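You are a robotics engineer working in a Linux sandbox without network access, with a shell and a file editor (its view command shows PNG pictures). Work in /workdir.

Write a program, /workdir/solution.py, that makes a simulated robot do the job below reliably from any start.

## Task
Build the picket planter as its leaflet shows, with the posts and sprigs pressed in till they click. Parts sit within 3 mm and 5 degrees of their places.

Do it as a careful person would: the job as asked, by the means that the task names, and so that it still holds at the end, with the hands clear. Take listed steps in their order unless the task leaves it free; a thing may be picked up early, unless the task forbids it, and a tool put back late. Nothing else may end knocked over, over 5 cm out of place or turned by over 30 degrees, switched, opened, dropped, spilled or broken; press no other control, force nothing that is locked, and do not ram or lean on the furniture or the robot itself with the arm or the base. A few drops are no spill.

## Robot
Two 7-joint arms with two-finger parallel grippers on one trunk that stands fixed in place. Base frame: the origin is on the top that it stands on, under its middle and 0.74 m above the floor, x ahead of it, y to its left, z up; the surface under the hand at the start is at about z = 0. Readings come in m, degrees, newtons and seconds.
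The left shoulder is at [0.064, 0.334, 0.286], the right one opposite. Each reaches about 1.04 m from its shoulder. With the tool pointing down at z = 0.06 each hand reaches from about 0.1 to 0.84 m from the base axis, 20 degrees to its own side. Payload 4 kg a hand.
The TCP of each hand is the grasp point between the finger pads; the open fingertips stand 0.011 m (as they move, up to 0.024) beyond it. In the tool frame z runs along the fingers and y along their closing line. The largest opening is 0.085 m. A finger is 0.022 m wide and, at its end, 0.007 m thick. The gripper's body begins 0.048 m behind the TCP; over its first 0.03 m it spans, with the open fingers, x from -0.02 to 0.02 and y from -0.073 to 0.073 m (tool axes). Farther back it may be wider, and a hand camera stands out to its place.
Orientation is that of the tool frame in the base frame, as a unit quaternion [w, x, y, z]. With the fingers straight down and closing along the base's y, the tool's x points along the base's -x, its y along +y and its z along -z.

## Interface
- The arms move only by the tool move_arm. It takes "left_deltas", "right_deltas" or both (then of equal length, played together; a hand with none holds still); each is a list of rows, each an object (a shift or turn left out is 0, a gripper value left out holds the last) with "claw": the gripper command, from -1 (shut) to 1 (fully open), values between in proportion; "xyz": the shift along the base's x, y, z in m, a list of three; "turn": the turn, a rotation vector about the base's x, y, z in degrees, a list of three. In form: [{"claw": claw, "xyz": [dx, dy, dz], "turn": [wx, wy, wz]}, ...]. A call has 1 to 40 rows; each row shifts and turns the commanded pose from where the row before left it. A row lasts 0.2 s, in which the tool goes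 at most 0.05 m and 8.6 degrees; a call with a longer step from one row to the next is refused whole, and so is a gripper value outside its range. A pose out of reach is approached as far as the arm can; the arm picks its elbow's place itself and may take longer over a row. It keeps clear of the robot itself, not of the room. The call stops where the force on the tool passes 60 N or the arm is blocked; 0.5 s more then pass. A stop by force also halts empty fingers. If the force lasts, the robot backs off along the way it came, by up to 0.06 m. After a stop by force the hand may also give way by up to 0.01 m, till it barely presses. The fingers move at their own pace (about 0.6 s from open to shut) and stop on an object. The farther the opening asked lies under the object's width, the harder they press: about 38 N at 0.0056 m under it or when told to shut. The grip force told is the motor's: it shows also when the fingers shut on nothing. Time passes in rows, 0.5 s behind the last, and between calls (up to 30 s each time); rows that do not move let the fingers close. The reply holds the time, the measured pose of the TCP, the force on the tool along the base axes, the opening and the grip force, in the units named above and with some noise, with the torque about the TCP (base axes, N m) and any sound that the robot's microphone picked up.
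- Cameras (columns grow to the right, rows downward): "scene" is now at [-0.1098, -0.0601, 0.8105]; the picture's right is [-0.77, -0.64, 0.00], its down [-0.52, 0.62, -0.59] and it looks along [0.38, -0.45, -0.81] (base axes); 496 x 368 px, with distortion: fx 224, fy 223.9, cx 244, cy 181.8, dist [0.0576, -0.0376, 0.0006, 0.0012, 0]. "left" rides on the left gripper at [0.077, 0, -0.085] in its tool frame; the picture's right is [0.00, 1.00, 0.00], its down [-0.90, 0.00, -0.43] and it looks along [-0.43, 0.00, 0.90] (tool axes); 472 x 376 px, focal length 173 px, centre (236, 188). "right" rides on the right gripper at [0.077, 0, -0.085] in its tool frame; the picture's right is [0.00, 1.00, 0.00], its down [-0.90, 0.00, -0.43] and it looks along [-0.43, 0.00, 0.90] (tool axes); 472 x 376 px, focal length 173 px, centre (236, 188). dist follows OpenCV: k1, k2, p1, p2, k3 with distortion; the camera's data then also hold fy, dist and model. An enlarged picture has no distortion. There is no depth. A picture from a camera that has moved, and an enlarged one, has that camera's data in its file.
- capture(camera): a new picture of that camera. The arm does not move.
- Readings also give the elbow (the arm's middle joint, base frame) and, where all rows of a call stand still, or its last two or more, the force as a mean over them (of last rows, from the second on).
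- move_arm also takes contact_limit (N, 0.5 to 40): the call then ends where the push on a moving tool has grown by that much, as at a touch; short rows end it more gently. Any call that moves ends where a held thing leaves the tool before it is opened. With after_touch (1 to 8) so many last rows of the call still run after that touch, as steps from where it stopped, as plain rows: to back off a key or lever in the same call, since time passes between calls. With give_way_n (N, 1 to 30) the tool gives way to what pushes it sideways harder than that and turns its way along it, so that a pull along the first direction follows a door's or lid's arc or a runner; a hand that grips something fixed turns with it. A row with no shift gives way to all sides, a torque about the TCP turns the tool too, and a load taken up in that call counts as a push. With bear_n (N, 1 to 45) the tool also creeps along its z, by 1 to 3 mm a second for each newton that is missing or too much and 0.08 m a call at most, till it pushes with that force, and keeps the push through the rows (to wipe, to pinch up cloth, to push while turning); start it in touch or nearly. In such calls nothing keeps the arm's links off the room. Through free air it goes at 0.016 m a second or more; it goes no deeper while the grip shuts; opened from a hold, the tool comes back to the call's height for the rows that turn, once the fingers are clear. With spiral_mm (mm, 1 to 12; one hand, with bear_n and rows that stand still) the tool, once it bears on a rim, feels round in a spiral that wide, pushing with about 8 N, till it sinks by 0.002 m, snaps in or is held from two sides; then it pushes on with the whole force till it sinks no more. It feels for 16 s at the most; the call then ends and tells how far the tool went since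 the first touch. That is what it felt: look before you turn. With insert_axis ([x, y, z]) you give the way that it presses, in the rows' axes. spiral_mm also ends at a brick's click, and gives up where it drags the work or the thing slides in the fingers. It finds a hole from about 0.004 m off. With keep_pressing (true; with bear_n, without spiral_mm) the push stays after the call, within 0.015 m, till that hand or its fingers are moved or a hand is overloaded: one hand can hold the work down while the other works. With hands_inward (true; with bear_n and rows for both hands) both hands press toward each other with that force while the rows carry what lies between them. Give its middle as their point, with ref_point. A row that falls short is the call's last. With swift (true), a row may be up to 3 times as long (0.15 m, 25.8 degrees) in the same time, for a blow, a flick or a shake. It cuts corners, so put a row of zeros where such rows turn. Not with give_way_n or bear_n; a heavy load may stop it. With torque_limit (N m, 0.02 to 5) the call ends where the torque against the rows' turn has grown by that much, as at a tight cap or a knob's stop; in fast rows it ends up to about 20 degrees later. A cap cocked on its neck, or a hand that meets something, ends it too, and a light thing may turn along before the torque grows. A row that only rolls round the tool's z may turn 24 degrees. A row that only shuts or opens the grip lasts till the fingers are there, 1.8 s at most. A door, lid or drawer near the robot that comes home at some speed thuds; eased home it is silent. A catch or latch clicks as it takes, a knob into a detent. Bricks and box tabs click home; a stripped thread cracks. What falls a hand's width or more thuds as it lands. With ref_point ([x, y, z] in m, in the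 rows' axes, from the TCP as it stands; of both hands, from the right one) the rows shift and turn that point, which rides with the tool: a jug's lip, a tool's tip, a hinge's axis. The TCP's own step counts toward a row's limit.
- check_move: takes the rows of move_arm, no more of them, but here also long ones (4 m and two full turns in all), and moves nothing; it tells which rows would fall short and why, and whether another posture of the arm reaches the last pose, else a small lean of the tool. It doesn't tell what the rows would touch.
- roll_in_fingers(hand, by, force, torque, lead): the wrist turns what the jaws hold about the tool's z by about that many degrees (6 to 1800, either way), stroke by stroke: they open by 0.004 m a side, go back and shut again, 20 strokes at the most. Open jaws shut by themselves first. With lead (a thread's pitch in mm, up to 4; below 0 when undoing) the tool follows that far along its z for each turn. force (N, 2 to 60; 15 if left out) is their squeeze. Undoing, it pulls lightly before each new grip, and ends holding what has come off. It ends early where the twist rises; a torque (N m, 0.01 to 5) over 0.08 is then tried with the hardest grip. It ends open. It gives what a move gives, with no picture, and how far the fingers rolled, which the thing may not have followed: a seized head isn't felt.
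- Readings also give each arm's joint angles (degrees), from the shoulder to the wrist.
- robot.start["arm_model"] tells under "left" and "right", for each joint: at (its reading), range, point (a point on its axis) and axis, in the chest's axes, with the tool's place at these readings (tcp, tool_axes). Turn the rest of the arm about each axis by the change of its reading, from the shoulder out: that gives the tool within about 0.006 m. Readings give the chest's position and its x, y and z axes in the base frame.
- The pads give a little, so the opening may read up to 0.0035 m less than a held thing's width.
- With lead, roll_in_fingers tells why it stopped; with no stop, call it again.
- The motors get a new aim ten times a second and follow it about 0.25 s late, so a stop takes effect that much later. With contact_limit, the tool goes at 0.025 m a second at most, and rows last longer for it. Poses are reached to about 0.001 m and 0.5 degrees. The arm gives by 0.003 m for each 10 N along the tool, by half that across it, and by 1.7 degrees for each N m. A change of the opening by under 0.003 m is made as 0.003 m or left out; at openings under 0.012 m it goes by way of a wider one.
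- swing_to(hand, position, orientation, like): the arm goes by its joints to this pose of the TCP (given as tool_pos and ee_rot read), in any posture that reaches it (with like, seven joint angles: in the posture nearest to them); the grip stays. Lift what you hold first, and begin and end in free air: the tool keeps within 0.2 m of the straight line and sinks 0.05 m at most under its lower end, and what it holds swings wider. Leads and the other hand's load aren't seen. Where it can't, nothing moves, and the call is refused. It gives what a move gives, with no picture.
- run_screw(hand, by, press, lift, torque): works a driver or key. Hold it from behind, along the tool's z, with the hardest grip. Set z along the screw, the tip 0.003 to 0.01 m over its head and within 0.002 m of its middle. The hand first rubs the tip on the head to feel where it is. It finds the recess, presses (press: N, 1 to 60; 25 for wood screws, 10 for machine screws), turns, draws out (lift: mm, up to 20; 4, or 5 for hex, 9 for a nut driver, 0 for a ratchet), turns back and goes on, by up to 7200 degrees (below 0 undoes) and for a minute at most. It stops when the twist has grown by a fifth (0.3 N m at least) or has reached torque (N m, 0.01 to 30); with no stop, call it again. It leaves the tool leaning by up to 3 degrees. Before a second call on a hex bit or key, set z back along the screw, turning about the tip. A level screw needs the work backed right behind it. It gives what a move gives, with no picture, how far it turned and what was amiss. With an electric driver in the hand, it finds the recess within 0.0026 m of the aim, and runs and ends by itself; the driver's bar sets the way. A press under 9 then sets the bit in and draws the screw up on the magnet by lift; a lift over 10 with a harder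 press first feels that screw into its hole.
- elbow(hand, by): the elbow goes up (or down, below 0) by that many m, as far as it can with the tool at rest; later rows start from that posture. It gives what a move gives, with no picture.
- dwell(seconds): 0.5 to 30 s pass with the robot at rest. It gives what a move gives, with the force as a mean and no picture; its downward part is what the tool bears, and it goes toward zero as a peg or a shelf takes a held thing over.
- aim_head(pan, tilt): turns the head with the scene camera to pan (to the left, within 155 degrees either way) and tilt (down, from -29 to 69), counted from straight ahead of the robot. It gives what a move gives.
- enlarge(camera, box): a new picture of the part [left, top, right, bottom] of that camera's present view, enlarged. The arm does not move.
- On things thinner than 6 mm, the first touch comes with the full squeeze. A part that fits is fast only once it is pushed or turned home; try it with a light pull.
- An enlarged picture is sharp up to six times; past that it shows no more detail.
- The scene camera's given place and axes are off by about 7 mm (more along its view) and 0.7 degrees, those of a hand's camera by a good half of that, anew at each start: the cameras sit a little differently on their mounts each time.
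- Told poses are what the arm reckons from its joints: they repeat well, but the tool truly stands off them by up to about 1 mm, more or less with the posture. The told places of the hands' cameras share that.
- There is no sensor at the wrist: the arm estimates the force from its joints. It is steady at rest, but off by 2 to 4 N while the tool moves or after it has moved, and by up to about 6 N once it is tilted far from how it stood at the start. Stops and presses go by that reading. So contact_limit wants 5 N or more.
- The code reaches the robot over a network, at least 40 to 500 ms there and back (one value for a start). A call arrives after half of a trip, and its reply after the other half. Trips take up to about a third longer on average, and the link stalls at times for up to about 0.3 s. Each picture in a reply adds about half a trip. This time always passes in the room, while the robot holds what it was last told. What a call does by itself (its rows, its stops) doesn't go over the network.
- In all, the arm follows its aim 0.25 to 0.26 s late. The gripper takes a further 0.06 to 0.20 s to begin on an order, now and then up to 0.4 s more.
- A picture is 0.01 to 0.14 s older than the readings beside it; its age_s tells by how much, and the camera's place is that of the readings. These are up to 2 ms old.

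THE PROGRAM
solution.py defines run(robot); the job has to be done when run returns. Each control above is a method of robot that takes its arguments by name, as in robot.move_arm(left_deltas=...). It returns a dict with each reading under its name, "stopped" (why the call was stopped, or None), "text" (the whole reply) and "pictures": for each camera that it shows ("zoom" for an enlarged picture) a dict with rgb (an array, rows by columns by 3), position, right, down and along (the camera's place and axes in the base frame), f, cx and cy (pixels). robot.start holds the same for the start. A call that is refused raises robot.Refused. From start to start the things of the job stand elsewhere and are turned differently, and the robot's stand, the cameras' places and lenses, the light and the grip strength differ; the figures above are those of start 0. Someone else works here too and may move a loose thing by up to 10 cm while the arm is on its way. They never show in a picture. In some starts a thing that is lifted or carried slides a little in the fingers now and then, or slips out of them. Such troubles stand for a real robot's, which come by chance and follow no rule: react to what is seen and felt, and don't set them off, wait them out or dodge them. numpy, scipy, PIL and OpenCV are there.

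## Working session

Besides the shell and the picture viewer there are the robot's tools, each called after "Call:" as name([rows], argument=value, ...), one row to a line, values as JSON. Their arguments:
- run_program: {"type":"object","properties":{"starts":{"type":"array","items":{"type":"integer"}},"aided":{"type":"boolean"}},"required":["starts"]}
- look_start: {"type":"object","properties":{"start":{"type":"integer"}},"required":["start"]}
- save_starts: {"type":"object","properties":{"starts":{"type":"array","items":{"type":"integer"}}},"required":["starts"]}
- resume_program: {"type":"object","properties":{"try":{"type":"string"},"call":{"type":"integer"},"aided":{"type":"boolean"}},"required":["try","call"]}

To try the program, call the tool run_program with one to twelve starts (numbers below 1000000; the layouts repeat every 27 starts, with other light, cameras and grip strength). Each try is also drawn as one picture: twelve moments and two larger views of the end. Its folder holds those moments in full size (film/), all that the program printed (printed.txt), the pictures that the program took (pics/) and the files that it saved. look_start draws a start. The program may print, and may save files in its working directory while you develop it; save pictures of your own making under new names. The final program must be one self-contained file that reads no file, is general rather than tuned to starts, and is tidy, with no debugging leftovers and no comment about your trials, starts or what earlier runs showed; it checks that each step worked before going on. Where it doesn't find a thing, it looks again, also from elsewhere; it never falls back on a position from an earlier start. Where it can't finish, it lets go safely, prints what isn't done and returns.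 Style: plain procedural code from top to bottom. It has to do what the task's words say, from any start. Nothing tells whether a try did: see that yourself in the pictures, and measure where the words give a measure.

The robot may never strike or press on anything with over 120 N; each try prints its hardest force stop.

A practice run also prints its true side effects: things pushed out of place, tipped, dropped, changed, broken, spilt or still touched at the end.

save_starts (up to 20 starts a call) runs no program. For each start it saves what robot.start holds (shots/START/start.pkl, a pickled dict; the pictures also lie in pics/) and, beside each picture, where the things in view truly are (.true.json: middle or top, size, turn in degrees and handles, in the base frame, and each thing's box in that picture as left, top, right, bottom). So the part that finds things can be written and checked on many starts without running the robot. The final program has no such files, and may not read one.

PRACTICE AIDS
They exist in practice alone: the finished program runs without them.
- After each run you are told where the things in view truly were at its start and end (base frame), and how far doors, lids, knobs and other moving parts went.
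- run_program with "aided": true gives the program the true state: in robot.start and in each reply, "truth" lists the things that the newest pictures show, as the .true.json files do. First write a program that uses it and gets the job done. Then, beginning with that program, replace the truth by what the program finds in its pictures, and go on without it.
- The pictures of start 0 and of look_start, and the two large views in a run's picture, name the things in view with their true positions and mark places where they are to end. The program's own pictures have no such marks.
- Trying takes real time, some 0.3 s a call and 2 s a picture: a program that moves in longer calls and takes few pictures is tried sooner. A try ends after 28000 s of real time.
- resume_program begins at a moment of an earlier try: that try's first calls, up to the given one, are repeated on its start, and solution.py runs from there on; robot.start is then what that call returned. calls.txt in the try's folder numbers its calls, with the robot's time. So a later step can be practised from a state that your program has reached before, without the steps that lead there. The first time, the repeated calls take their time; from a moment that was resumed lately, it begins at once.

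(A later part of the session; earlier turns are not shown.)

Call:
run_program(starts=[0,13,1,2], aided=true)

```text
start 0: the program ran to its end; ended at 1062 s after 452 calls; force stops 0; side effects: none; picture: runs/024_start0/film.png
truly, at the start (base frame, m): planter base middle [0.22, -0.368, 0.026], turned -88.0 degrees; fence panel middle [0.177, -0.16, 0.053], turned -92.0 degrees; fence panel middle [0.227, -0.162, 0.053], turned -92.0 degrees; fence panel middle [0.277, -0.163, 0.053], turned -92.0 degrees; fence panel middle [0.327, -0.165, 0.053], turned -92.0 degrees; corner post middle [0.124, -0.095, 0.058], turned -92.0 degrees; corner post middle [0.122, -0.137, 0.058], turned -92.0 degrees; corner post middle [0.121, -0.179, 0.058], turned -92.0 degrees; corner post middle [0.12, -0.221, 0.058], turned -92.0 degrees; tall mandarin sprig middle [0.426, -0.255, 0.017], turned 169.0 degrees; blossom sprig middle [0.24, -0.643, 0.018], turned 85.0 degrees; blossom sprig middle [0.035, -0.521, 0.018], turned -148.0 degrees; short mandarin sprig middle [0.373, -0.368, 0.025], turned -14.0 degrees; short mandarin sprig middle [0.374, -0.663, 0.025], turned 57.0 degrees; short mandarin sprig middle [0.458, -0.57, 0.025], turned -17.0 degrees; short mandarin sprig middle [0.465, -0.361, 0.025], turned -48.0 degrees
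truly, at the end (base frame, m): planter base middle [0.22, -0.368, 0.026], turned -88.0 degrees; fence panel middle [0.292, -0.367, 0.068], turned -88.0 degrees; fence panel middle [0.218, -0.297, 0.068], turned -179.0 degrees; fence panel middle [0.222, -0.441, 0.068], turned -178.0 degrees; fence panel middle [0.148, -0.37, 0.068], turned -88.0 degrees; corner post middle [0.294, -0.438, 0.057], turned -178.0 degrees; corner post middle [0.146, -0.298, 0.057], turned 92.0 degrees; corner post middle [0.29, -0.294, 0.057], turned -88.0 degrees; corner post middle [0.15, -0.442, 0.057], turned 92.0 degrees; tall mandarin sprig middle [0.22, -0.368, 0.129], turned -85.0 degrees; blossom sprig middle [0.24, -0.643, 0.018], turned 85.0 degrees; blossom sprig middle [0.035, -0.521, 0.018], turned -148.0 degrees; short mandarin sprig middle [0.373, -0.368, 0.025], turned -14.0 degrees; short mandarin sprig middle [0.374, -0.663, 0.025], turned 57.0 degrees; short mandarin sprig middle [0.458, -0.57, 0.025], turned -17.0 degrees; short mandarin sprig middle [0.465, -0.361, 0.025], turned -48.0 degrees
 [2.4, 1.9, -0.2] M [-0.04, 0.28, -0.2]
STOCK #434 t=984 real=1383 base [ 219.4 -369.     0. ] [91.5  0.   0. ] rack [ 225.8 -161.7    0. ] [-1.9  0.   0. ] holder [ 264.4 -560.4    0. ] [-0.  0.  0.] edge -0.735 missing []
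      short [ 518.9 -305.1   27. ] [ 43.7  88.3 177.2]
      short [ 304.9 -625.1   26.5] [ 150.6   87.9 -179.9]
      short [ 475.6 -493.9   27.4] [  81.5   86.4 -175.6]
      short [ 386.3 -291.6   26.8] [  82.3   89.  -177.8]
      blossom [ 159.3 -628.4   10. ] [66.2 64.2 75.2]
      blossom [  71.5 -593.7    6.2] [-173.8   63.9   67.1]
PICK #434 t=984 real=1389 blossom Lt-24/43 cost 0.9 give 0.000 [  71.5 -593.7    6.2] [-173.8   63.9   67.1]
Trouble: the left arm found no clear way.
RECOVER #435 t=1007 real=1406 left [0.3222, 0.3292, 0.6643] op 0.0228 gf 0 F [0.8, 0.2, -4.5] M [0.12, -0.3, 0.06] right [0.3225, -0.3285, 0.6647] op 0.0416 gf 0 F [1.1, 2.9, 0.1] M [-0.16, 0.3, -0.24]
STOCK #448 t=1031 real=1446 base [ 219.5 -369.2    0. ] [91.5  0.   0. ] rack [ 225.9 -161.9    0. ] [-1.8  0.   0. ] holder [ 264.6 -560.4    0. ] [-0.  0.  0.] edge -0.735 missing []
      short [ 518.9 -305.1   27.8] [  53.6   88.1 -172.9]
      short [ 304.9 -625.1   26.7] [147.9  87.8 177.5]
      short [ 475.5 -493.7   28.5] [  79.5   85.3 -178. ]
      blossom [ 161.  -630.     4.9] [56.  64.1 62.4]
      short [ 386.6 -291.7   27. ] [  89.2   89.  -170.6]
      blossom [  71.6 -593.6    6.6] [ 45.2  63.7 -70.1]
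PICK #448 t=1031 real=1452 blossom Lt-24/43 cost 1.1 give 0.000 [  71.6 -593.6    6.6] [ 45.2  63.7 -70.1]
Trouble: the left arm found no clear way.
Not done, still to be set in: blossom, blossom, short, short, short, short
TIMES robot {'swing_to': 726, 'enlarge': 54, 'move_arm': 400} own {'make_view': 3, 'find_way': 3, 'rate_postures': 54, 'outlooks': 12, 'close_up': 57, 'climb': 9, 'find_edges': 3, 'fit_shape': 169, 'fit_part': 26, 'first_survey': 82, 'place_options': 15, 'choose_pick': 72, 'refit': 1, 'fit_share': 1, 'pick_up': 267, 'next_step': 905, 'aim_part': 60, 'creep': 47, 'set_in': 569, 'is_seated': 5, 'plan_pass': 0, 'pass_over': 46, 'take_stock': 121, 'recover': 283}
TRUE base err [-0.5 -1.2  0. ] tilt 0/0 ['err [-0.7 -1.3 -0. ] tilt 0/0', 'err [-0.4 -1.3 -0. ] tilt 0/0', 'err [-0.4 -1.1 -0. ] tilt 0/0', 'err [-0.6 -1.  -0. ] tilt 0/0', 'err [-0.5 -1.1 -0.5] tilt 0/0', 'err [-0.6 -0.2 -0.5] tilt 0/0', 'err [-0.5 -0.3 -0.5] tilt 0/0', 'err [-0.4 -0.2 -0.5] tilt 0/0', 'err [-0.5 -1.2  0.5] tilt 0/0']
END built 9 calls 452 t 1062

start 13: the program ran to its end; ended at 1487 s after 611 calls; force stops 0; side effects: none; picture: runs/024_start13/film.png
truly, at the start (base frame, m): planter base middle [0.172, -0.068, 0.026], turned -89.0 degrees; fence panel middle [0.3, 0.129, 0.053], turned -88.0 degrees; fence panel middle [0.35, 0.13, 0.053], turned -88.0 degrees; fence panel middle [0.4, 0.131, 0.053], turned -88.0 degrees; fence panel middle [0.45, 0.133, 0.053], turned -88.0 degrees; corner post middle [0.244, 0.19, 0.058], turned -88.0 degrees; corner post middle [0.245, 0.148, 0.058], turned -88.0 degrees; corner post middle [0.246, 0.106, 0.058], turned -88.0 degrees; corner post middle [0.247, 0.064, 0.058], turned -88.0 degrees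; tall mandarin sprig middle [0.332, -0.07, 0.024], turned 119.0 degrees; blossom sprig middle [0.107, -0.181, 0.017], turned 107.0 degrees; blossom sprig middle [0.23, -0.413, 0.018], turned -91.0 degrees; short mandarin sprig middle [0.364, -0.362, 0.025], turned 109.0 degrees; short mandarin sprig middle [0.372, -0.161, 0.027], turned 118.0 degrees; short mandarin sprig middle [0.502, -0.107, 0.025], turned 117.0 degrees; short mandarin sprig middle [0.47, -0.372, 0.025], turned 119.0 degrees
truly, at the end (base frame, m): planter base middle [0.173, -0.068, 0.026], turned -89.0 degrees; fence panel middle [0.171, 0.004, 0.068], turned 1.0 degrees; fence panel middle [0.245, -0.067, 0.068], turned 91.0 degrees; fence panel middle [0.175, -0.141, 0.068], turned -179.0 degrees; fence panel middle [0.1, -0.07, 0.068], turned -89.0 degrees; corner post middle [0.102, -0.142, 0.057], turned -179.0 degrees; corner post middle [0.099, 0.002, 0.057], turned 1.0 degrees; corner post middle [0.243, 0.005, 0.057], turned -177.0 degrees; corner post middle [0.246, -0.139, 0.057], turned 91.0 degrees; tall mandarin sprig middle [0.173, -0.068, 0.129], turned 132.0 degrees; blossom sprig middle [0.39, -0.038, 0.018], turned -28.0 degrees; blossom sprig middle [0.23, -0.413, 0.018], turned -91.0 degrees; short mandarin sprig middle [0.364, -0.362, 0.025], turned 109.0 degrees; short mandarin sprig middle [0.372, -0.161, 0.027], turned 118.0 degrees; short mandarin sprig middle [0.502, -0.107, 0.025], turned 117.0 degrees; short mandarin sprig middle [0.47, -0.372, 0.025], turned 119.0 degrees
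s it was in the fingers.
RECOVER #561 t=1339 real=1997 left [0.4471, 0.0388, 0.2444] op 0.0042 gf 35 F [2.5, -0.3, -0.3] M [0.27, 0.41, -0.13] right [0.4406, -0.1269, 0.3657] op 0.0429 gf 0 F [-0.8, -2.9, 1.5] M [-0.01, -0.29, -0.05]
STOCK #574 t=1369 real=2062 base [172.6 -67.6   0. ] [91.3  0.   0. ] rack [349.7 131.2   0. ] [1.7 0.  0. ] holder [ 314.9 -258.9    0. ] [0.2 0.  0. ] edge -0.433 missing []
      short [ 291.9 -391.1   28.2] [-153.5   88.2 -176.3]
      short [ 434.6 -146.9   26.7] [-145.1   89.5 -176.7]
      short [ 308.2 -206.7   29.7] [-142.3   87.9 -179.2]
      blossom [ 310.5 -420.7    6.2] [-131.1   62.7   53.1]
      short [ 404.4 -411.8   30.1] [-142.8   84.3 -174. ]
PASS #574 t=1369 real=2062 Rt0/43
Trouble: the blossom is not as it was in the fingers.
RECOVER #580 t=1397 real=2107 left [0.4023, -0.038, 0.3448] op 0.0042 gf 35 F [1.1, -0.5, 0.9] M [0.49, 0.23, -0.02] right [0.4051, -0.1637, 0.5068] op 0.0429 gf 0 F [-0.2, -1.1, 0.5] M [0.09, -0.24, -0.05]
STOCK #594 t=1424 real=2167 base [172.1 -67.3   0. ] [91.3  0.   0. ] rack [349.8 131.5   0. ] [1.8 0.  0. ] holder [ 314.7 -258.9    0. ] [0.1 0.  0. ] edge -0.433 missing []
      short [ 434.6 -146.5   27. ] [-167.3   89.1  161.5]
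      short [ 292.3 -390.9   28.3] [-159.1   87.8  178.2]
      short [ 308.5 -206.4   32.3] [-149.    86.3  174.4]
      blossom [ 312.  -418.5   15. ] [ 95.8  64.4 -78.3]
      short [ 405.7 -413.9   25.5] [36.2 87.7  1.7]
PASS #594 t=1424 real=2168 Rt0/43
Trouble: the blossom is not as it was in the fingers.
LAY #600 t=1454 real=2212 left
Not done, still to be set in: blossom, blossom, short, short, short, short
TIMES robot {'swing_to': 1352, 'enlarge': 91, 'move_arm': 486} own {'make_view': 4, 'find_way': 8, 'rate_postures': 39, 'outlooks': 12, 'close_up': 95, 'climb': 11, 'find_edges': 4, 'fit_shape': 210, 'fit_part': 38, 'first_survey': 93, 'place_options': 17, 'choose_pick': 25, 'refit': 2, 'fit_share': 1, 'pick_up': 318, 'next_step': 1064, 'lay_down': 53, 'aim_part': 76, 'creep': 54, 'set_in': 627, 'is_seated': 6, 'take_stock': 145, 'recover': 601, 'plan_pass': 2, 'pass_over': 64}
TRUE base err [-0.9  0.7  0. ] tilt 0/0 ['err [-0.3  1.3 -0. ] tilt 0/0', 'err [-0.5  1.2 -0. ] tilt 0/0', 'err [-0.4  1.1 -0. ] tilt 0/0', 'err [-0.3  1.1 -0. ] tilt 0/0', 'err [ 0.2  1.1 -0.5] tilt 0/0', 'err [-1.3  1.7 -0.5] tilt 0/0', 'err [-0.9  1.3 -0.5] tilt 0/0', 'err [-0.4  0.7 -0.5] tilt 0/0', 'err [-0.9  0.7  0.5] tilt 0/0']
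END built 9 calls 611 t 1486

start 1: the program ran to its end; ended at 1508 s after 581 calls; force stops 0; side effects: none; picture: runs/024_start1/film.png
truly, at the start (base frame, m): planter base middle [0.23, -0.48, 0.026], turned -90.0 degrees; fence panel middle [0.205, -0.291, 0.053], turned -85.0 degrees; fence panel middle [0.255, -0.286, 0.053], turned -85.0 degrees; fence panel middle [0.305, -0.282, 0.053], turned -85.0 degrees; fence panel middle [0.354, -0.277, 0.053], turned -85.0 degrees; corner post middle [0.145, -0.233, 0.058], turned -85.0 degrees; corner post middle [0.148, -0.275, 0.058], turned -85.0 degrees; corner post middle [0.152, -0.316, 0.058], turned -85.0 degrees; corner post middle [0.156, -0.358, 0.058], turned -85.0 degrees; tall mandarin sprig middle [0.021, -0.715, 0.017], turned -143.0 degrees; blossom sprig middle [0.475, -0.63, 0.018], turned 35.0 degrees; blossom sprig middle [0.265, -0.625, 0.089], turned 90.0 degrees; short mandarin sprig middle [0.452, -0.438, 0.025], turned -9.0 degrees; short mandarin sprig middle [0.371, -0.521, 0.023], turned -4.0 degrees; short mandarin sprig middle [0.363, -0.79, 0.025], turned -95.0 degrees; short mandarin sprig middle [-0.018, -0.504, 0.025], turned 176.0 degrees
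truly, at the end (base frame, m): planter base middle [0.23, -0.48, 0.026], turned -90.0 degrees; fence panel middle [0.23, -0.408, 0.068], turned -180.0 degrees; fence panel middle [0.302, -0.479, 0.068], turned -90.0 degrees; fence panel middle [0.231, -0.552, 0.068], turned 0.0 degrees; fence panel middle [0.158, -0.479, 0.068], turned -90.0 degrees; corner post middle [0.302, -0.552, 0.057], turned -90.0 degrees; corner post middle [0.302, -0.408, 0.057], turned -90.0 degrees; corner post middle [0.158, -0.552, 0.057], turned -180.0 degrees; corner post middle [0.158, -0.408, 0.057], turned -180.0 degrees; tall mandarin sprig middle [0.23, -0.48, 0.129], turned -44.0 degrees; blossom sprig middle [0.454, -0.298, 0.018], turned 138.0 degrees; blossom sprig middle [0.23, -0.426, 0.113], turned -59.0 degrees; short mandarin sprig middle [0.452, -0.438, 0.025], turned -9.0 degrees; short mandarin sprig middle [0.372, -0.519, 0.025], turned -2.0 degrees; short mandarin sprig middle [0.363, -0.79, 0.025], turned -95.0 degrees; short mandarin sprig middle [-0.018, -0.504, 0.025], turned 176.0 degrees
7 t=1286 real=1798 Rt0/43
Trouble: the blossom is not as it was in the fingers.
RECOVER #524 t=1330 real=1861 left [0.4521, -0.138, 0.2201] op 0.0043 gf 34 F [-0.2, 2.8, 2.5] M [0.06, 0.24, -0.02] right [0.4125, -0.3205, 0.3102] op 0.0428 gf 0 F [2.2, 2.7, 3.2] M [-0.62, 0.32, 0.08]
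STOCK #538 t=1363 real=1928 base [ 231.  -479.7    0. ] [90.  0.  0.] rack [ 255.7 -285.7    0. ] [5.1 0.  0. ] holder [ 265.8 -660.1    0. ] [0.1 0.  0. ] edge -0.834 missing []
      short [ 442.4 -791.8   25.2] [  29.1   89.3 -149.9]
      short [ 369.4 -598.    31.1] [-96.1  83.9 176. ]
      short [ -20.4 -582.2   21.8] [81.7 87.7 -5.8]
      short [ 459.9 -360.5   28. ] [  85.7   88.3 -179.4]
PASS #538 t=1363 real=1929 Rt0/43
Trouble: the blossom is not as it was in the fingers.
RECOVER #545 t=1391 real=1973 left [0.3972, -0.171, 0.2222] op 0.0043 gf 34 F [0.3, 2.9, 1.6] M [-0.22, 0.08, 0.02] right [0.3843, -0.3591, 0.3087] op 0.0428 gf 0 F [-0.1, 2.8, 2.0] M [-0.61, -0.1, 0.01]
STOCK #559 t=1421 real=2035 base [ 230.9 -479.5    0. ] [90.  0.  0.] rack [ 255.8 -285.8    0. ] [5.1 0.  0. ] holder [ 265.8 -660.2    0. ] [0.1 0.  0. ] edge -0.834 missing []
      short [ 441.4 -794.1   14.5] [174.1  85.8  -3.9]
      short [ 368.5 -596.8   29.7] [ -88.4   85.8 -174.9]
      short [ 459.9 -359.3   25.1] [-95.5  87.9  -0.6]
      short [ -25.8 -583.9    6.6] [76.7 70.8 -4.8]
PASS #559 t=1421 real=2035 Rt0/43
   #562 swing_to REFUSED it found no way there; nothing moved
Trouble: the blossom is not as it was in the fingers.
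LAY #568 t=1462 real=2098 left
Not done, still to be set in: blossom, short, short, short, short
TIMES robot {'swing_to': 1191, 'enlarge': 131, 'move_arm': 557} own {'make_view': 3, 'find_way': 5, 'rate_postures': 29, 'outlooks': 9, 'close_up': 134, 'climb': 5, 'find_edges': 4, 'fit_shape': 194, 'fit_part': 27, 'first_survey': 87, 'place_options': 12, 'choose_pick': 22, 'refit': 3, 'fit_share': 1, 'pick_up': 367, 'next_step': 1159, 'aim_part': 103, 'creep': 74, 'set_in': 726, 'is_seated': 8, 'plan_pass': 2, 'pass_over': 40, 'take_stock': 104, 'recover': 433, 'lay_down': 35}
TRUE base err [0.9 0.5 0. ] tilt 0/0 ['err [ 0.9  0.5 -0. ] tilt 0/0', 'err [ 0.8  0.5 -0. ] tilt 0/0', 'err [ 0.8  0.4 -0. ] tilt 0/0', 'err [ 0.9  0.4 -0. ] tilt 0/0', 'err [ 0.9 -0.6 -0.5] tilt 0/0', 'err [-0.1  0.5 -0.5] tilt 0/0', 'err [ 0.9 -0.5 -0.5] tilt 0/0', 'err [ 0.8  0.5 -0.5] tilt 0/0', 'err [0.9 0.5 0.5] tilt 0/0', 'err [0.8 0.5 0.5] tilt 0/0']
END built 10 calls 581 t 1508

start 2: the program ran to its end; ended at 1322 s after 621 calls; force stops 0; side effects: none; picture: runs/024_start2/film.png
truly, at the start (base frame, m): planter base middle [0.228, -0.511, 0.026], turned -87.0 degrees; fence panel middle [0.262, -0.3, 0.053], turned -96.0 degrees; fence panel middle [0.312, -0.305, 0.053], turned -96.0 degrees; fence panel middle [0.362, -0.31, 0.053], turned -96.0 degrees; fence panel middle [0.411, -0.316, 0.053], turned -96.0 degrees; corner post middle [0.214, -0.232, 0.058], turned -96.0 degrees; corner post middle [0.209, -0.274, 0.058], turned -96.0 degrees; corner post middle [0.205, -0.316, 0.058], turned -96.0 degrees; corner post middle [0.201, -0.357, 0.058], turned -96.0 degrees; tall mandarin sprig middle [0.416, -0.798, 0.017], turned -60.0 degrees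; blossom sprig middle [0.435, -0.479, 0.018], turned 109.0 degrees; blossom sprig middle [0.157, -0.833, 0.017], turned -78.0 degrees; short mandarin sprig middle [0.128, -0.76, 0.027], turned -87.0 degrees; short mandarin sprig middle [0.302, -0.724, 0.051], turned 118.0 degrees; short mandarin sprig middle [0.57, -0.773, 0.025], turned -5.0 degrees; short mandarin sprig middle [0.152, -0.67, 0.023], turned -36.0 degrees
truly, at the end (base frame, m): planter base middle [0.228, -0.511, 0.026], turned -87.0 degrees; fence panel middle [0.223, -0.439, 0.068], turned -177.0 degrees; fence panel middle [0.3, -0.507, 0.068], turned -87.0 degrees; fence panel middle [0.232, -0.583, 0.068], turned -177.0 degrees; fence panel middle [0.156, -0.515, 0.068], turned 93.0 degrees; corner post middle [0.16, -0.587, 0.057], turned 93.0 degrees; corner post middle [0.304, -0.578, 0.057], turned -176.0 degrees; corner post middle [0.296, -0.435, 0.057], turned -87.0 degrees; corner post middle [0.152, -0.443, 0.057], turned -176.0 degrees; tall mandarin sprig middle [0.228, -0.511, 0.129], turned -40.0 degrees; blossom sprig middle [0.497, -0.406, 0.017], turned 129.0 degrees; blossom sprig middle [0.225, -0.457, 0.113], turned 33.0 degrees; short mandarin sprig middle [0.302, -0.724, 0.051], turned 118.0 degrees; short mandarin sprig middle [0.57, -0.773, 0.025], turned -5.0 degrees; short mandarin sprig middle [0.152, -0.67, 0.023], turned -36.0 degrees
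SED it found no way there; nothing moved
STOCK #577 t=1185 real=1729 base [ 228.9 -509.6    0. ] [93.3  0.   0. ] rack [ 313.1 -303.7    0. ] [-6.2  0.   0. ] holder [ 315.7 -708.9    0. ] [0. 0. 0.] edge -0.883 missing []
      short [ 235.6 -763.4   51.3] [-164.7   88.5  164.5]
      short [ 205.3 -742.6   28. ] [ -2.   88.9 166.5]
      short [ 575.3 -695.1   13.8] [-110.2   70.   -13.2]
      short [ 111.7 -733.8   21.9] [56.2 89.6 -1.3]
PASS #577 t=1185 real=1730 Rt0/43
Trouble: the blossom is not as it was in the fingers.
RECOVER #584 t=1226 real=1793 left [0.3273, -0.2048, 0.2266] op 0.0049 gf 24 F [-0.9, 0.1, -0.5] M [0.06, -0.01, 0.03] right [0.312, -0.4042, 0.2771] op 0.0429 gf 0 F [0.9, 0.2, 3.0] M [-0.25, 0.23, 0.34]
STOCK #598 t=1250 real=1843 base [ 228.5 -510.2    0. ] [93.2  0.   0. ] rack [ 312.9 -304.6    0. ] [-6.1  0.   0. ] holder [ 315.5 -709.3    0. ] [-0.2  0.   0. ] edge -0.883 missing []
      short [ 235.5 -763.7   48.8] [50.3 88.2 19.4]
      short [ 111.4 -734.3   19.9] [58.2 87.7  0.6]
      short [ 207.9 -742.9   35.5] [ 10.3  89.2 178. ]
      short [ 566.2 -696.3   51.1] [  93.9   80.7 -177.3]
PASS #598 t=1250 real=1844 Rt0/43
   #601 swing_to REFUSED it found no way there; nothing moved
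   #602 swing_to REFUSED it found no way there; nothing moved
Trouble: the blossom is not as it was in the fingers.
LAY #609 t=1284 real=1898 left
   #613 move_arm t=1302 stopped=stopped in row 12 (left hand): touch; the commanded pose now lies on the row's line, as far along as the tool got 
Not done, still to be set in: blossom, short, short, short, short
TIMES robot {'swing_to': 1074, 'enlarge': 68, 'move_arm': 513} own {'make_view': 3, 'find_way': 3, 'rate_postures': 33, 'outlooks': 9, 'close_up': 71, 'climb': 6, 'find_edges': 4, 'fit_shape': 209, 'fit_part': 37, 'first_survey': 71, 'place_options': 11, 'choose_pick': 25, 'refit': 3, 'fit_share': 1, 'pick_up': 277, 'next_step': 1029, 'aim_part': 95, 'creep': 73, 'set_in': 689, 'is_seated': 7, 'press_from_above': 48, 'plan_pass': 2, 'pass_over': 34, 'take_stock': 116, 'recover': 398, 'lay_down': 33}
TRUE base err [ 0.5  0.8 -0. ] tilt 0/0 ['err [ 0.4 -0.1 -0. ] tilt 0/0', 'err [ 0.4  0.7 -0. ] tilt 0/0', 'err [ 0.6  0.6 -0. ] tilt 0/0', 'err [ 0.6  0.8 -0. ] tilt 0/0', 'err [ 0.6  0.7 -0.5] tilt 0/0', 'err [ 0.5  0.9 -0.5] tilt 0/0', 'err [ 0.4  0.8 -0.5] tilt 0/0', 'err [ 1.5  0.6 -0.5] tilt 0/0', 'err [0.5 0.8 0.5] tilt 0/0', 'err [0.5 0.7 0.5] tilt 0/0']
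END built 10 calls 621 t 1322
```

```bash
cd /workdir && cut -c1-220 runs/024_start0/printed.txt | grep -v '^      ' | grep -v creep | head -150
```

```text
  calib 48 max res 2.1
STOCK #29 t=63 real=82 base [ 219.3 -368.1    0. ] [91.7  0.   0. ] rack [ 226.1 -162.1    0. ] [-1.9  0.   0. ] holder [ 264.2 -560.5    0. ] [0. 0. 0.] edge -0.735 missing []
PICK #29 t=63 real=86 post Rt-10/27 cost 0.3 give 0.000 [123.2 -95.6   6. ] [-1.9  0.   0. ]
  refit #35 post [123.3 -95.4   5.9] [-2.   0.1 -0.5] True 0.86 err [-0.7 -0.   0.4] tilt 0/0
  one view 0.84
SET #40 t=103 real=124 0 Rt-10/27
  grip #46 [-0.2 -1.  -0.5] [ 0.2  0.1 -0.2] share 0.81 op 0.0180 err [ 0.2 -0.4  0.6] tilt 1/0
  aim [ 219.3 -367.8    0. ] [91.6  0.   0. ] 0.81 to go [  0.2   0.9 -59.6] [-0.2  0.1 -0.3]
  grip #50 [-0.2  0.3 -0.1] [-0.1  0.   0.3] share 0.81 op 0.0180 err [-0.3  0.3  0.3] tilt 1/0
  aim [ 219.3 -367.6    0. ] [91.6  0.   0. ] 0.81 to go [ -0.2   0.3 -23.3] [-0.2  0.2  0.2]
   #53 move_arm t=123 stopped=stopped in row 6 (right hand): touch; the commanded pose now lies on the row's line, as far along as the tool got 
  grip #57 [ 0.3 -0.   0.2] [ 0.  -0.1  0.1] share 0.82 op 0.0180 err [-0.6  0.3  0.3] tilt 0/0
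  aim [ 219.3 -367.4    0. ] [91.6  0.   0. ] 0.82 to go [ -0.1   0.3 -23.3] [0.1 0.1 0.2]
   #60 move_arm t=131 stopped=stopped in row 14 (right hand): touch; the commanded pose now lies on the row's line, as far along as the tool got 
   #65 move_arm t=136 stopped=- snap
PICK #68 t=140 real=181 post Lt-10/27 cost 0.3 give 0.000 [ 120.4 -179.5    6. ] [-1.9  0.   0. ]
  refit #73 post [ 120.8 -178.2    5.9] [-1.9  0.1  0.5] True 0.67 err [-0.1  0.3  0.4] tilt 0/1
  one view 0.68
SET #78 t=160 real=205 1 Lt-10/27
  grip #83 [-1.2 -1.1 -0.5] [ 0.1  0.1 -0.6] share 0.75 op 0.0180 err [-0.5  0.2  0.3] tilt 0/0
  aim [ 218.9 -368.     0. ] [91.5  0.   0. ] 0.75 to go [  0.3  -0.6 -60.3] [ 0.4 -0.3 -0.3]
  grip #87 [ 0.  -0.2 -0.2] [-0.3 -0.   0. ] share 0.77 op 0.0180 err [-0.9 -0.4 -0.3] tilt 0/0
  aim [ 219. -368.    0.] [91.5  0.   0. ] 0.77 to go [  0.1   0.2 -23.7] [ 0.   0.  -0.1]
   #97 move_arm t=186 stopped=- snap
PICK #100 t=191 real=257 post Lt-30/27 cost 1.3 give 0.000 [ 121.8 -137.5    6. ] [-1.9  0.   0. ]
  refit #112 post [ 120.5 -137.8    5.8] [-2.  -0.3 -0.2] True 0.74 err [-1.8 -0.5  0.3] tilt 0/0
  one view 0.74
SET #117 t=229 real=300 2 Lt-30/27
   #118 swing_to REFUSED it found no way there; nothing moved
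  grip #127 [ 3.  -0.3 -0.1] [-0.1  0.3 -0.2] share 0.73 op 0.0180 err [-0.1 -0.  -0.3] tilt 0/0
  aim [ 219.3 -368.4    0. ] [91.4  0.   0. ] 0.73 to go [  3.8  -0.  -59.8] [-0.1  0.3  0.1]
  grip #131 [-0.   0.3 -0.5] [-0.3  0.1  0.1] share 0.73 op 0.0180 err [-0.9 -0.3  0.2] tilt 0/0
  aim [ 219.3 -368.5    0. ] [91.4  0.   0. ] 0.73 to go [  0.4  -0.2 -22.2] [0.2 0.  0.4]
   #134 move_arm t=265 stopped=stopped in row 14 (left hand): touch; the commanded pose now lies on the row's line, as far along as the tool got 
   #140 move_arm t=271 stopped=- snap
PICK #143 t=274 real=377 post Rt-30/27 cost 0.8 give 0.000 [ 119.  -221.5    6. ] [-1.9  0.   0. ]
  refit #150 post [ 119.3 -220.5    5.7] [-2.1  0.1 -0.4] True 0.82 err [-0.6  0.8  0.2] tilt 0/0
  one view 0.80
SET #155 t=304 real=407 3 Rt-30/27
  grip #161 [ 0.9 -1.1 -0.6] [-0.  -0.4  0.4] share 0.84 op 0.0180 err [-0.5 -0.3  0.5] tilt 1/1
  aim [ 219.3 -368.     0. ] [91.4  0.   0. ] 0.84 to go [  0.4  -1.  -59.6] [ 0.6 -0.5 -0. ]
  grip #165 [-0.2 -0.3  0. ] [-0.1  0.  -0.1] share 0.83 op 0.0180 err [-0.3 -0.   0.3] tilt 0/0
  aim [ 219.3 -368.     0. ] [91.4  0.   0. ] 0.83 to go [ -0.6   0.1 -23.3] [ 0.2 -0.   0.1]
   #168 move_arm t=329 stopped=stopped in row 14 (right hand): touch; the commanded pose now lies on the row's line, as far along as the tool got 
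   #172 move_arm t=333 stopped=- snap
PICK #175 t=337 real=468 panel Rt-30/20 cost 2.7 give 0.000 [ 326.  -165.4    4. ] [88.1  0.   0. ]
  refit #181 panel [ 326.5 -165.4    3.9] [88.1 -0.  -0.1] True 0.76 err [-0.6 -0.4 -0.1] tilt 0/0
  one view 0.75
SET #186 t=362 real=491 4 Rt-30/20
  grip #196 [ -9.9  -0.3 -18.9] [-0.3  4.8 -0.2] share 0.62 op 0.0080 err [ 0.  -0.4 -0.6] tilt 5/5
  aim [ 219.3 -368.5    0. ] [91.4  0.   0. ] 0.62 to go [ -0.6   1.7 -90.7] [4.7 0.1 0.4]
  grip #203 [ 0.4 -0.3  0.1] [-0.   0.  -0.1] share 0.65 op 0.0080 err [-0.3  0.3 -0.6] tilt 0/0
  aim [ 219.4 -368.2    0. ] [91.5  0.   0. ] 0.65 to go [  -0.1    0.5 -107.9] [0.2 0.2 0.1]
  grip #207 [-0.   0.5  0.1] [ 0.1 -0.   0.1] share 0.64 op 0.0080 err [-0.4  0.5  0.2] tilt 0/0
  aim [ 219.2 -368.3    0. ] [91.5  0.   0. ] 0.64 to go [ -0.2   0.3 -92.8] [ 0.1  0.1 -0. ]
   #211 move_arm t=408 stopped=stopped in row 8 (right hand): touch; the commanded pose now lies on the row's line, as far along as the tool got 
  seated True 0.80 err [-0.7 -0.1 -0.5] tilt 0/0
PICK #215 t=410 real=563 panel Rt-10/20 cost 0.9 give 0.000 [ 276.  -163.8    4. ] [88.1  0.   0. ]
  refit #222 panel [ 276.3 -162.9    4. ] [88.1 -0.   0.1] True 0.66 err [-0.6  0.1 -0. ] tilt 0/0
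  one view 0.65
SET #227 t=437 real=587 5 Rt-10/20
  grip #233 [-2.1 -0.5 -0.4] [-0.8  0.   0.1] share 0.65 op 0.0080 err [-1.3 -0.2  0.1] tilt 0/0
  aim [ 218.8 -369.1    0. ] [90.9  0.   0. ] 0.65 to go [   1.3    0.1 -107.6] [0.1 0.2 0.1]
  grip #237 [-0.2 -0.3  0.3] [-0.2  0.   0.1] share 0.65 op 0.0080 err [-2.1 -1.3 -0.5] tilt 0/0
  aim [ 218.9 -369.5    0. ] [90.7  0.   0. ] 0.65 to go [  0.9  -0.2 -93. ] [-0.   0.2  0.1]
   #241 move_arm t=468 stopped=stopped in row 7 (right hand): touch; the commanded pose now lies on the row's line, as far along as the tool got 
  seated True 0.72 err [-1.2 -0.5 -0.5] tilt 0/0
PICK #245 t=470 real=647 panel Lt-10/20 cost 0.7 give 0.000 [ 176.1 -160.4    4. ] [88.1  0.   0. ]
  refit #251 panel [ 176.6 -160.7    4. ] [88.1 -0.  -0. ] True 0.67 err [-0.4 -0.7  0. ] tilt 0/0
  one view 0.66
SET #256 t=496 real=675 6 Lt-10/20
  grip #262 [ 0.4  0.9 -0.1] [-0.2  0.1  0.5] share 0.67 op 0.0080 err [-0.   0.3 -0.3] tilt 0/1
  aim [ 219.8 -368.3    0. ] [91.6  0.   0. ] 0.67 to go [   1.5    2.1 -108.2] [ 0.4 -0.5  1.3]
  grip #266 [-0.3  0.2 -0.7] [-0.  0.  0.] share 0.63 op 0.0080 err [-0.   0.4 -0.2] tilt 0/0
  aim [ 219.8 -368.3    0. ] [91.5  0.   0. ] 0.63 to go [ -0.3   0.2 -93.3] [ 0.1 -0.1  0.2]
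   #270 move_arm t=530 stopped=stopped in row 8 (left hand): touch; the commanded pose now lies on the row's line, as far along as the tool got 
  seated True 0.73 err [-0.2  0.6 -0.5] tilt 0/0
PICK #274 t=533 real=737 panel Lt-10/20 cost 0.4 give 0.000 [ 226.1 -162.1    4. ] [88.1  0.   0. ]
  refit #280 panel [ 226.6 -162.1    4. ] [88.1 -0.1 -0. ] True 0.71 err [-0.4 -0.2  0. ] tilt 0/0
  one view 0.70
SET #285 t=556 real=761 7 Lt-10/20
  grip #291 [-1.9 -0.1 -0.5] [0.2 0.5 0.2] share 0.63 op 0.0080 err [-0.8 -0.8 -0.3] tilt 0/0
  aim [ 219.5 -369.     0. ] [91.6  0.   0. ] 0.63 to go [   1.    -0.2 -107.2] [-0.  -0.4 -0.3]
  grip #295 [-0.1 -0.1  0.6] [-0.1  0.1 -0.1] share 0.64 op 0.0080 err [-0.8 -0.7 -0.4] tilt 0/0
  aim [ 219.4 -368.9    0. ] [91.6  0.   0. ] 0.64 to go [  0.2  -0.3 -93.1] [ 0.  -0.  -0.1]
  seated True 0.78 err [-0.6  0.  -0.5] tilt 0/0
PICK #303 t=590 real=826 tall Ll-75/26 cost 1.7 give 0.000 [ 384.6 -342.6    2.4] [63.5 80.9 -1. ]
  refit #307 tall [ 383.1 -345.8    1.9] [63.6 80.4 -2. ] True 0.46 err [-2.9 -2.3  1.4] tilt 82/80
  refit #311 tall [ 382.4 -345.3    3.4] [63.4 81.  -1.8] True 0.54 err [-2.8 -1.9  1.7] tilt 82/81
  one view 0.61
PASS #316 t=622 real=861 Rt0/45
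  grip #322 [-0.7  1.   1. ] [0.  1.  0.2] share 0.34 op 0.0044 err [ 0.1  1.2 -1.3] tilt 26/26
SET #327 t=653 real=908 8 Rt0/45
  grip #336 [0.1 1.1 2.2] [0.  0.1 0. ] share 0.77 op 0.0304 err [-1.   0.3  1.2] tilt 0/0
  aim [ 218.5 -368.9    0. ] [91.4  0.   0. ] 0.77 to go [   0.2   -0.5 -101.7] [ 0.2  0.4 -0. ]
  grip #340 [0.3 0.9 0.1] [0. 0. 0.] share 0.59 op 0.0304 err [-1.7 -0.8  0.5] tilt 0/0
  aim [ 218. -369.    0.] [91.4  0.   0. ] 0.61 to go [ -0.1   0.1 -29. ] [-0.2  0.1  0. ]
   #343 move_arm t=700 stopped=stopped in row 19 (right hand): touch; the commanded pose now lies on the row's line, as far along as the tool got 
   #346 move_arm t=703 stopped=- snap
PICK #349 t=706 real=996 blossom Lt-24/43 cost 0.9 give 0.000 [  71.4 -594.3    6.3] [-175.5   64.5   65.5]
Trouble: the left arm found no clear way.
RECOVER #350 t=716 real=1003 left [0.2203, -0.2154, 0.2314] op 0.0228 gf 0 F [0.0, -2.6, -3.4] M [-0.31, -0.03, -0.21] right [0.3222, -0.329, 0.6651] op 0.0416 gf 0 F [1.8, 2.4, 0.1] M [-0.14, 0.37, -0.14]
STOCK #364 t=743 real=1045 base [ 219.5 -369.2    0. ] [91.5  0.   0. ] rack [ 225.8 -162.1    0. ] [-1.9  0.   0. ] holder [ 264.3 -560.8    0. ] [-0.1  0.   0. ] edge -0.735 missing []
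PICK #364 t=743 real=1052 blossom Lt-12/43 cost 1.0 give 0.000 [  70.8 -594.2    5.5] [111.2  77.8  -4.1]
Trouble: the left arm found no clear way.
RECOVER #365 t=769 real=1073 left [0.3221, 0.3292, 0.6643] op 0.0228 gf 0 F [0.7, -0.3, -4.7] M [0.23, -0.31, 0.12] right [0.3229, -0.3285, 0.6648] op 0.0416 gf 0 F [2.1, 2.5, -0.7] M [-0.12, 0.28, -0.06]
STOCK #378 t=792 real=1115 base [ 219.6 -368.9    0. ] [91.5  0.   0. ] rack [ 225.9 -161.4    0. ] [-1.8  0.   0. ] holder [ 264.6 -560.5    0. ] [0. 0. 0.] edge -0.735 missing []
PICK #378 t=792 real=1121 blossom Lt-24/43 cost 1.0 give 0.000 [  71.6 -593.2    7. ] [-171.7   64.3   69.5]
Trouble: the left arm found no clear way.
RECOVER #379 t=818 real=1142 left [0.3222, 0.3292, 0.6642] op 0.0228 gf 0 F [0.7, -0.1, -4.8] M [0.19, -0.35, 0.05] right [0.3224, -0.3288, 0.6645] op 0.0416 gf 0 F [0.9, 3.2, -0.5] M [-0.16, 0.27, -0.18]
STOCK #392 t=841 real=1182 base [ 219.5 -369.1    0. ] [91.5  0.   0. ] rack [ 225.8 -161.7    0. ] [-1.8  0.   0. ] holder [ 264.5 -560.5    0. ] [-0.  0.  0.] edge -0.735 missing []
PICK #392 t=841 real=1189 blossom Lt-24/43 cost 1.0 give 0.000 [  71.7 -593.3    6.9] [-171.4   64.    69.6]
Trouble: the left arm found no clear way.
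RECOVER #393 t=866 real=1210 left [0.3222, 0.3292, 0.6643] op 0.0228 gf 0 F [1.0, 0.3, -4.5] M [0.15, -0.3, 0.02] right [0.3228, -0.3285, 0.6646] op 0.0416 gf 0 F [-1.4, 1.6, 1.3] M [0.07, 0.2, -0.01]
STOCK #406 t=889 real=1251 base [ 219.6 -369.     0. ] [91.5  0.   0. ] rack [ 225.9 -161.7    0. ] [-1.8  0.   0. ] holder [ 264.6 -560.3    0. ] [-0.  0.  0.] edge -0.735 missing []
PICK #406 t=889 real=1257 blossom Lt-24/43 cost 1.0 give 0.000 [  71.8 -593.4    6.9] [-170.8   63.7   69.9]
Trouble: the left arm found no clear way.
RECOVER #407 t=915 real=1278 left [0.3222, 0.3292, 0.6643] op 0.0228 gf 0 F [0.9, 0.1, -4.6] M [0.15, -0.3, 0.03] right [0.3227, -0.3287, 0.6647] op 0.0416 gf 0 F [2.4, 2.3, -0.5] M [-0.21, 0.24, -0.17]
STOCK #420 t=938 real=1319 base [ 219.4 -369.     0. ] [91.5  0.   0. ] rack [ 225.9 -161.8    0. ] [-1.9  0.   0. ] holder [ 264.5 -560.4    0. ] [-0.  0.  0.] edge -0.735 missing []
PICK #420 t=938 real=1326 blossom Lt-24/43 cost 1.0 give 0.000 [  71.7 -593.3    7.2] [ 43.9  63.7 -71.8]
Trouble: the left arm found no clear way.
RECOVER #421 t=961 real=1346 left [0.3222, 0.3292, 0.6643] op 0.0228 gf 0 F [0.8, 0.2, -4.6] M [0.12, -0.32, 0.05] right [0.3228, -0.329, 0.6651] op 0.0416 gf 0 F [2.4, 1.9, -0.2] M [-0.04, 0.28, -0.2]
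STOCK #434 t=984 real=1383 base [ 219.4 -369.     0. ] [91.5  0.   0. ] rack [ 225.8 -161.7    0. ] [-1.9  0.   0. ] holder [ 264.4 -560.4    0. ] [-0.  0.  0.] edge -0.735 missing []
PICK #434 t=984 real=1389 blossom Lt-24/43 cost 0.9 give 0.000 [  71.5 -593.7    6.2] [-173.8   63.9   67.1]
Trouble: the left arm found no clear way.
RECOVER #435 t=1007 real=1406 left [0.3222, 0.3292, 0.6643] op 0.0228 gf 0 F [0.8, 0.2, -4.5] M [0.12, -0.3, 0.06] right [0.3225, -0.3285, 0.6647] op 0.0416 gf 0 F [1.1, 2.9, 0.1] M [-0.16, 0.3, -0.24]
STOCK #448 t=1031 real=1446 base [ 219.5 -369.2    0. ] [91.5  0.   0. ] rack [ 225.9 -161.9    0. ] [-1.8  0.   0. ] holder [ 264.6 -560.4    0. ] [-0.  0.  0.] edge -0.735 missing []
PICK #448 t=1031 real=1452 blossom Lt-24/43 cost 1.1 give 0.000 [  71.6 -593.6    6.6] [ 45.2  63.7 -70.1]
Trouble: the left arm found no clear way.
Not done, still to be set in: blossom, blossom, short, short, short, short
TIMES robot {'swing_to': 726, 'enlarge': 54, 'move_arm': 400} own {'make_view': 3, 'find_way': 3, 'rate_postures': 54, 'outlooks': 12, 'close_up': 57, 'climb': 9, 'find_edges': 3, 'fit_shape': 169, 'fit_part': 26, 'first
TRUE base err [-0.5 -1.2  0. ] tilt 0/0 ['err [-0.7 -1.3 -0. ] tilt 0/0', 'err [-0.4 -1.3 -0. ] tilt 0/0', 'err [-0.4 -1.1 -0. ] tilt 0/0', 'err [-0.6 -1.  -0. ] tilt 0/0', 'err [-0.5 -1.1 -0.5] tilt 0/0', 'err [-0.6 -0.
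END built 9 calls 452 t 1062
```

```bash
cd /workdir && for s in 13 1 2; do echo == $s; cut -c1-200 runs/024_start$s/printed.txt | grep -E 'Trouble|REFUSED|PICK|PASS|SET|PRESS|LAY|calib|seated' | cut -c1-120; done
```

```text
== 13
  calib 48 max res 1.0
PICK #32 t=79 real=96 tall Ll-90/26 cost 3.1 give 0.000 [ 244.8 -112.4   22.1] [51.9 89.5 25.1]
LAY #42 t=130 real=138 left
PICK #48 t=149 real=167 post Lt-10/27 cost 0.2 give 0.000 [246.5  65.1   6. ] [1.7 0.  0. ]
SET #56 t=164 real=183 0 Lt-10/27
PICK #96 t=230 real=294 post Rt0/27 cost 0.1 give 0.000 [245.3 107.1   6. ] [1.7 0.  0. ]
SET #109 t=268 real=332 1 Rt0/27
PICK #144 t=321 real=424 post Rt-10/27 cost 0.2 give 0.000 [244.  149.1   6. ] [1.7 0.  0. ]
SET #154 t=352 real=455 2 Rt-10/27
PICK #174 t=382 real=504 post Lt-10/27 cost 0.2 give 0.000 [242.7 191.1   6. ] [1.7 0.  0. ]
SET #185 t=407 real=529 3 Lt-10/27
PICK #216 t=446 real=595 panel Lt0/20 cost 0.3 give 0.000 [449.5 134.3   4. ] [91.7  0.   0. ]
SET #227 t=475 real=620 4 Lt0/20
  seated True 0.73 err [ 0.5  1.4 -0.5] tilt 0/0
PICK #245 t=506 real=672 panel Lt0/20 cost 0.3 give 0.000 [399.6 132.8   4. ] [91.7  0.   0. ]
SET #256 t=528 real=692 5 Lt0/20
  seated True 0.65 err [ 0.1  1.7 -0.5] tilt 0/0
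PICK #273 t=558 real=737 panel Lt0/20 cost 0.3 give 0.000 [349.6 131.3   4. ] [91.7  0.   0. ]
SET #283 t=582 real=762 6 Lt0/20
   #290 swing_to REFUSED it found no way there; nothing moved
   #291 swing_to REFUSED it found no way there; nothing moved
Trouble: the right arm was stopped on its way: stopped (right hand): the arm was blocked (upper arm on something outside
SET #308 t=636 real=851 6 Lt0/20
  seated True 0.64 err [ 0.2  1.7 -0.5] tilt 0/0
PICK #326 t=686 real=928 panel Rt-10/20 cost 0.2 give 0.000 [299.8 129.8   4. ] [91.8  0.   0. ]
SET #337 t=714 real=954 7 Rt-10/20
  seated True 0.65 err [ 0.5  0.3 -0.5] tilt 0/0
PICK #354 t=751 real=1021 tall Rl90/26 cost 1.4 give 0.000 [543.   -9.7   3. ] [-177.8   82.    -1.7]
PASS #366 t=790 real=1061 Lt0/45
Trouble: the tall is not as it was in the fingers.
PASS #397 t=857 real=1201 Lt0/45
SET #407 t=905 real=1265 8 Lt0/45
PICK #426 t=954 real=1353 blossom Ll105/26 cost 2.2 give 0.000 [  25.2 -182.3    5. ] [-68.9  67.4 -68.8]
PASS #440 t=987 real=1388 Rt0/43
Trouble: the blossom is not as it was in the fingers.
PASS #467 t=1041 real=1487 Rt0/43
Trouble: the blossom is not as it was in the fingers.
PASS #490 t=1114 real=1608 Rt0/43
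Trouble: the blossom is not as it was in the fingers.
PASS #511 t=1184 real=1720 Rt0/43
Trouble: the blossom is not as it was in the fingers.
PASS #532 t=1251 real=1836 Rt0/43
   #534 swing_to REFUSED it found no way there; nothing moved
Trouble: the blossom is not as it was in the fingers.
PASS #554 t=1304 real=1941 Rt0/43
Trouble: the blossom is not as it was in the fingers.
PASS #574 t=1369 real=2062 Rt0/43
Trouble: the blossom is not as it was in the fingers.
PASS #594 t=1424 real=2168 Rt0/43
Trouble: the blossom is not as it was in the fingers.
LAY #600 t=1454 real=2212 left
== 1
  calib 48 max res 1.8
PICK #31 t=70 real=89 post Rt-30/27 cost 0.9 give 0.000 [ 145.1 -232.9    6. ] [5.2 0.  0. ]
SET #42 t=117 real=127 0 Rt-30/27
PICK #64 t=156 real=183 post Rt-30/27 cost 1.0 give 0.000 [ 148.9 -274.7    6. ] [5.2 0.  0. ]
SET #75 t=180 real=211 1 Rt-30/27
PICK #104 t=228 real=293 post Rt-30/27 cost 1.4 give 0.000 [ 156.5 -358.4    6. ] [5.2 0.  0. ]
SET #115 t=253 real=319 2 Rt-30/27
PICK #140 t=295 real=391 post Rt-30/27 cost 1.1 give 0.000 [ 152.7 -316.5    6. ] [5.2 0.  0. ]
SET #151 t=321 real=417 3 Rt-30/27
PICK #173 t=360 real=483 panel Rt-20/20 cost 0.8 give 0.000 [ 355.  -277.2    4. ] [95.2  0.   0. ]
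SET #184 t=386 real=507 4 Rt-20/20
  seated True 0.76 err [ 1.9 -0.1 -0.5] tilt 0/0
PICK #202 t=421 real=559 panel Rt0/20 cost 0.8 give 0.000 [ 305.2 -281.7    4. ] [95.2  0.   0. ]
SET #212 t=448 real=584 5 Rt0/20
  seated True 0.76 err [ 0.6  1.  -0.5] tilt 0/0
PICK #229 t=485 real=639 panel Rt-20/20 cost 1.8 give 0.000 [ 255.4 -286.2    4. ] [95.2  0.   0. ]
SET #240 t=514 real=667 6 Rt-20/20
  seated True 0.74 err [ 1.   0.9 -0.5] tilt 0/0
PICK #258 t=556 real=725 panel Rt30/20 cost 2.2 give 0.000 [ 205.6 -290.7    4. ] [95.2  0.   0. ]
SET #270 t=590 real=755 7 Rt30/20
  seated True 0.70 err [ 1.6  0.5 -0.5] tilt 0/0
PICK #288 t=632 real=829 tall Rt-24/45 cost 1.3 give 0.000 [  60.9 -803.7    5.8] [112.6  82.8  -1.1]
SET #315 t=711 real=903 8 Rt-24/45
   #323 swing_to REFUSED it found no way there; nothing moved
PICK #347 t=804 real=1036 blossom Rt0/43 cost 0.2 give 0.000 [ 265.7 -625.1    7. ] [0. 0. 0.]
SET #357 t=832 real=1065 9 Rt0/43
   #358 swing_to REFUSED it found no way there; nothing moved
PICK #375 t=891 real=1163 blossom Rt108/43 cost 2.2 give 0.000 [ 435.2 -560.2    6.3] [-58.1  81.3   1.7]
PASS #389 t=931 real=1207 Ll-90/26
PASS #400 t=960 real=1247 Rt0/43
   #402 swing_to REFUSED it found no way there; nothing moved
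   #403 swing_to REFUSED it found no way there; nothing moved
Trouble: the blossom is not as it was in the fingers.
PASS #424 t=1014 real=1349 Rt0/43
   #427 swing_to REFUSED it found no way there; nothing moved
   #428 swing_to REFUSED it found no way there; nothing moved
Trouble: the blossom is not as it was in the fingers.
   #437 swing_to REFUSED it found no way there; nothing moved
   #439 swing_to REFUSED it found no way there; nothing moved
PASS #454 t=1088 real=1470 Rt0/43
Trouble: the blossom is not as it was in the fingers.
PASS #475 t=1155 real=1576 Rt0/43
Trouble: the blossom is not as it was in the fingers.
PASS #496 t=1221 real=1686 Rt0/43
Trouble: the blossom is not as it was in the fingers.
PASS #517 t=1286 real=1798 Rt0/43
Trouble: the blossom is not as it was in the fingers.
PASS #538 t=1363 real=1929 Rt0/43
Trouble: the blossom is not as it was in the fingers.
PASS #559 t=1421 real=2035 Rt0/43
   #562 swing_to REFUSED it found no way there; nothing moved
Trouble: the blossom is not as it was in the fingers.
LAY #568 t=1462 real=2098 left
== 2
  calib 48 max res 3.8
PICK #30 t=56 real=75 post Rt-20/27 cost 0.5 give 0.000 [ 210.6 -272.8    6. ] [-6.  0.  0.]
SET #40 t=98 real=108 0 Rt-20/27
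PICK #103 t=162 real=214 post Rt-20/27 cost 0.6 give 0.000 [ 206.2 -314.6    6. ] [-6.  0.  0.]
SET #114 t=182 real=236 1 Rt-20/27
   #117 swing_to REFUSED it found no way there; nothing moved
   #119 swing_to REFUSED it found no way there; nothing moved
PICK #139 t=215 real=291 post Rt-30/27 cost 0.9 give 0.000 [ 201.7 -356.4    6. ] [-6.  0.  0.]
SET #150 t=234 real=312 2 Rt-30/27
PICK #168 t=259 real=354 post Rt-10/27 cost 1.1 give 0.000 [ 215. -231.    6.] [-6.  0.  0.]
SET #180 t=280 real=377 3 Rt-10/27
PICK #201 t=311 real=431 panel Rt-10/20 cost 0.6 give 0.000 [ 412.2 -315.3    4. ] [84.  0.  0.]
SET #212 t=334 real=454 4 Rt-10/20
  seated True 0.73 err [ 0.7  2.3 -0.5] tilt 0/0
PICK #230 t=366 real=503 panel Rt0/20 cost 0.5 give 0.000 [ 362.5 -310.     4. ] [84.  0.  0.]
SET #241 t=390 real=524 5 Rt0/20
  seated False 0.58 err [ 0.5  0.8 -0.5] tilt 0/0
PRESS #259 t=420 real=569 5
  seated True 0.74 err [ 0.5  0.8 -0.5] tilt 0/0
PICK #267 t=446 real=595 panel Rt0/20 cost 0.5 give 0.000 [ 312.8 -304.7    4. ] [84.  0.  0.]
SET #276 t=470 real=618 6 Rt0/20
  seated True 0.63 err [-0.3  2.9 -0.5] tilt 0/0
PICK #294 t=502 real=674 panel Rt-20/20 cost 1.1 give 0.000 [ 263.1 -299.5    4. ] [84.  0.  0.]
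SET #305 t=527 real=695 7 Rt-20/20
  seated False 0.63 err [-0.6  1.3 -0.5] tilt 0/0
PRESS #323 t=566 real=762 7
  seated True 0.63 err [-0.6  1.3 -0.5] tilt 0/0
PICK #332 t=592 real=791 tall Rt-48/45 cost 1.6 give 0.000 [ 510.1 -769.7   17.6] [-163.5   87.2    0.1]
SET #343 t=616 real=817 8 Rt-48/45
PICK #371 t=678 real=916 blossom Rt-24/43 cost 1.7 give 0.000 [ 237.1 -837.     5.8] [168.4  82.7  -8.6]
SET #385 t=712 real=947 9 Rt-36/43
PICK #401 t=758 real=1030 blossom Rt-84/43 cost 2.2 give 0.000 [ 358.1 -499.8    5.2] [85.4 64.6 68.8]
PASS #414 t=791 real=1066 Ll-90/26
PASS #426 t=813 real=1100 Rt0/43
Trouble: the blossom is not as it was in the fingers.
   #437 swing_to REFUSED it found no way there; nothing moved
   #440 swing_to REFUSED it found no way there; nothing moved
PASS #455 t=870 real=1210 Rt0/43
Trouble: the blossom is not as it was in the fingers.
PASS #476 t=934 real=1323 Rt0/43
   #478 swing_to REFUSED it found no way there; nothing moved
Trouble: the blossom is not as it was in the fingers.
PASS #499 t=1000 real=1429 Rt0/43
   #502 swing_to REFUSED it found no way there; nothing moved
   #503 swing_to REFUSED it found no way there; nothing moved
Trouble: the blossom is not as it was in the fingers.
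PASS #525 t=1064 real=1528 Rt0/43
Trouble: the blossom is not as it was in the fingers.
PASS #547 t=1118 real=1621 Rt0/43
   #550 swing_to REFUSED it found no way there; nothing moved
   #551 swing_to REFUSED it found no way there; nothing moved
Trouble: the blossom is not as it was in the fingers.
   #560 swing_to REFUSED it found no way there; nothing moved
   #561 swing_to REFUSED it found no way there; nothing moved
PASS #577 t=1185 real=1730 Rt0/43
Trouble: the blossom is not as it was in the fingers.
PASS #598 t=1250 real=1844 Rt0/43
   #601 swing_to REFUSED it found no way there; nothing moved
   #602 swing_to REFUSED it found no way there; nothing moved
Trouble: the blossom is not as it was in the fingers.
LAY #609 t=1284 real=1898 left
```

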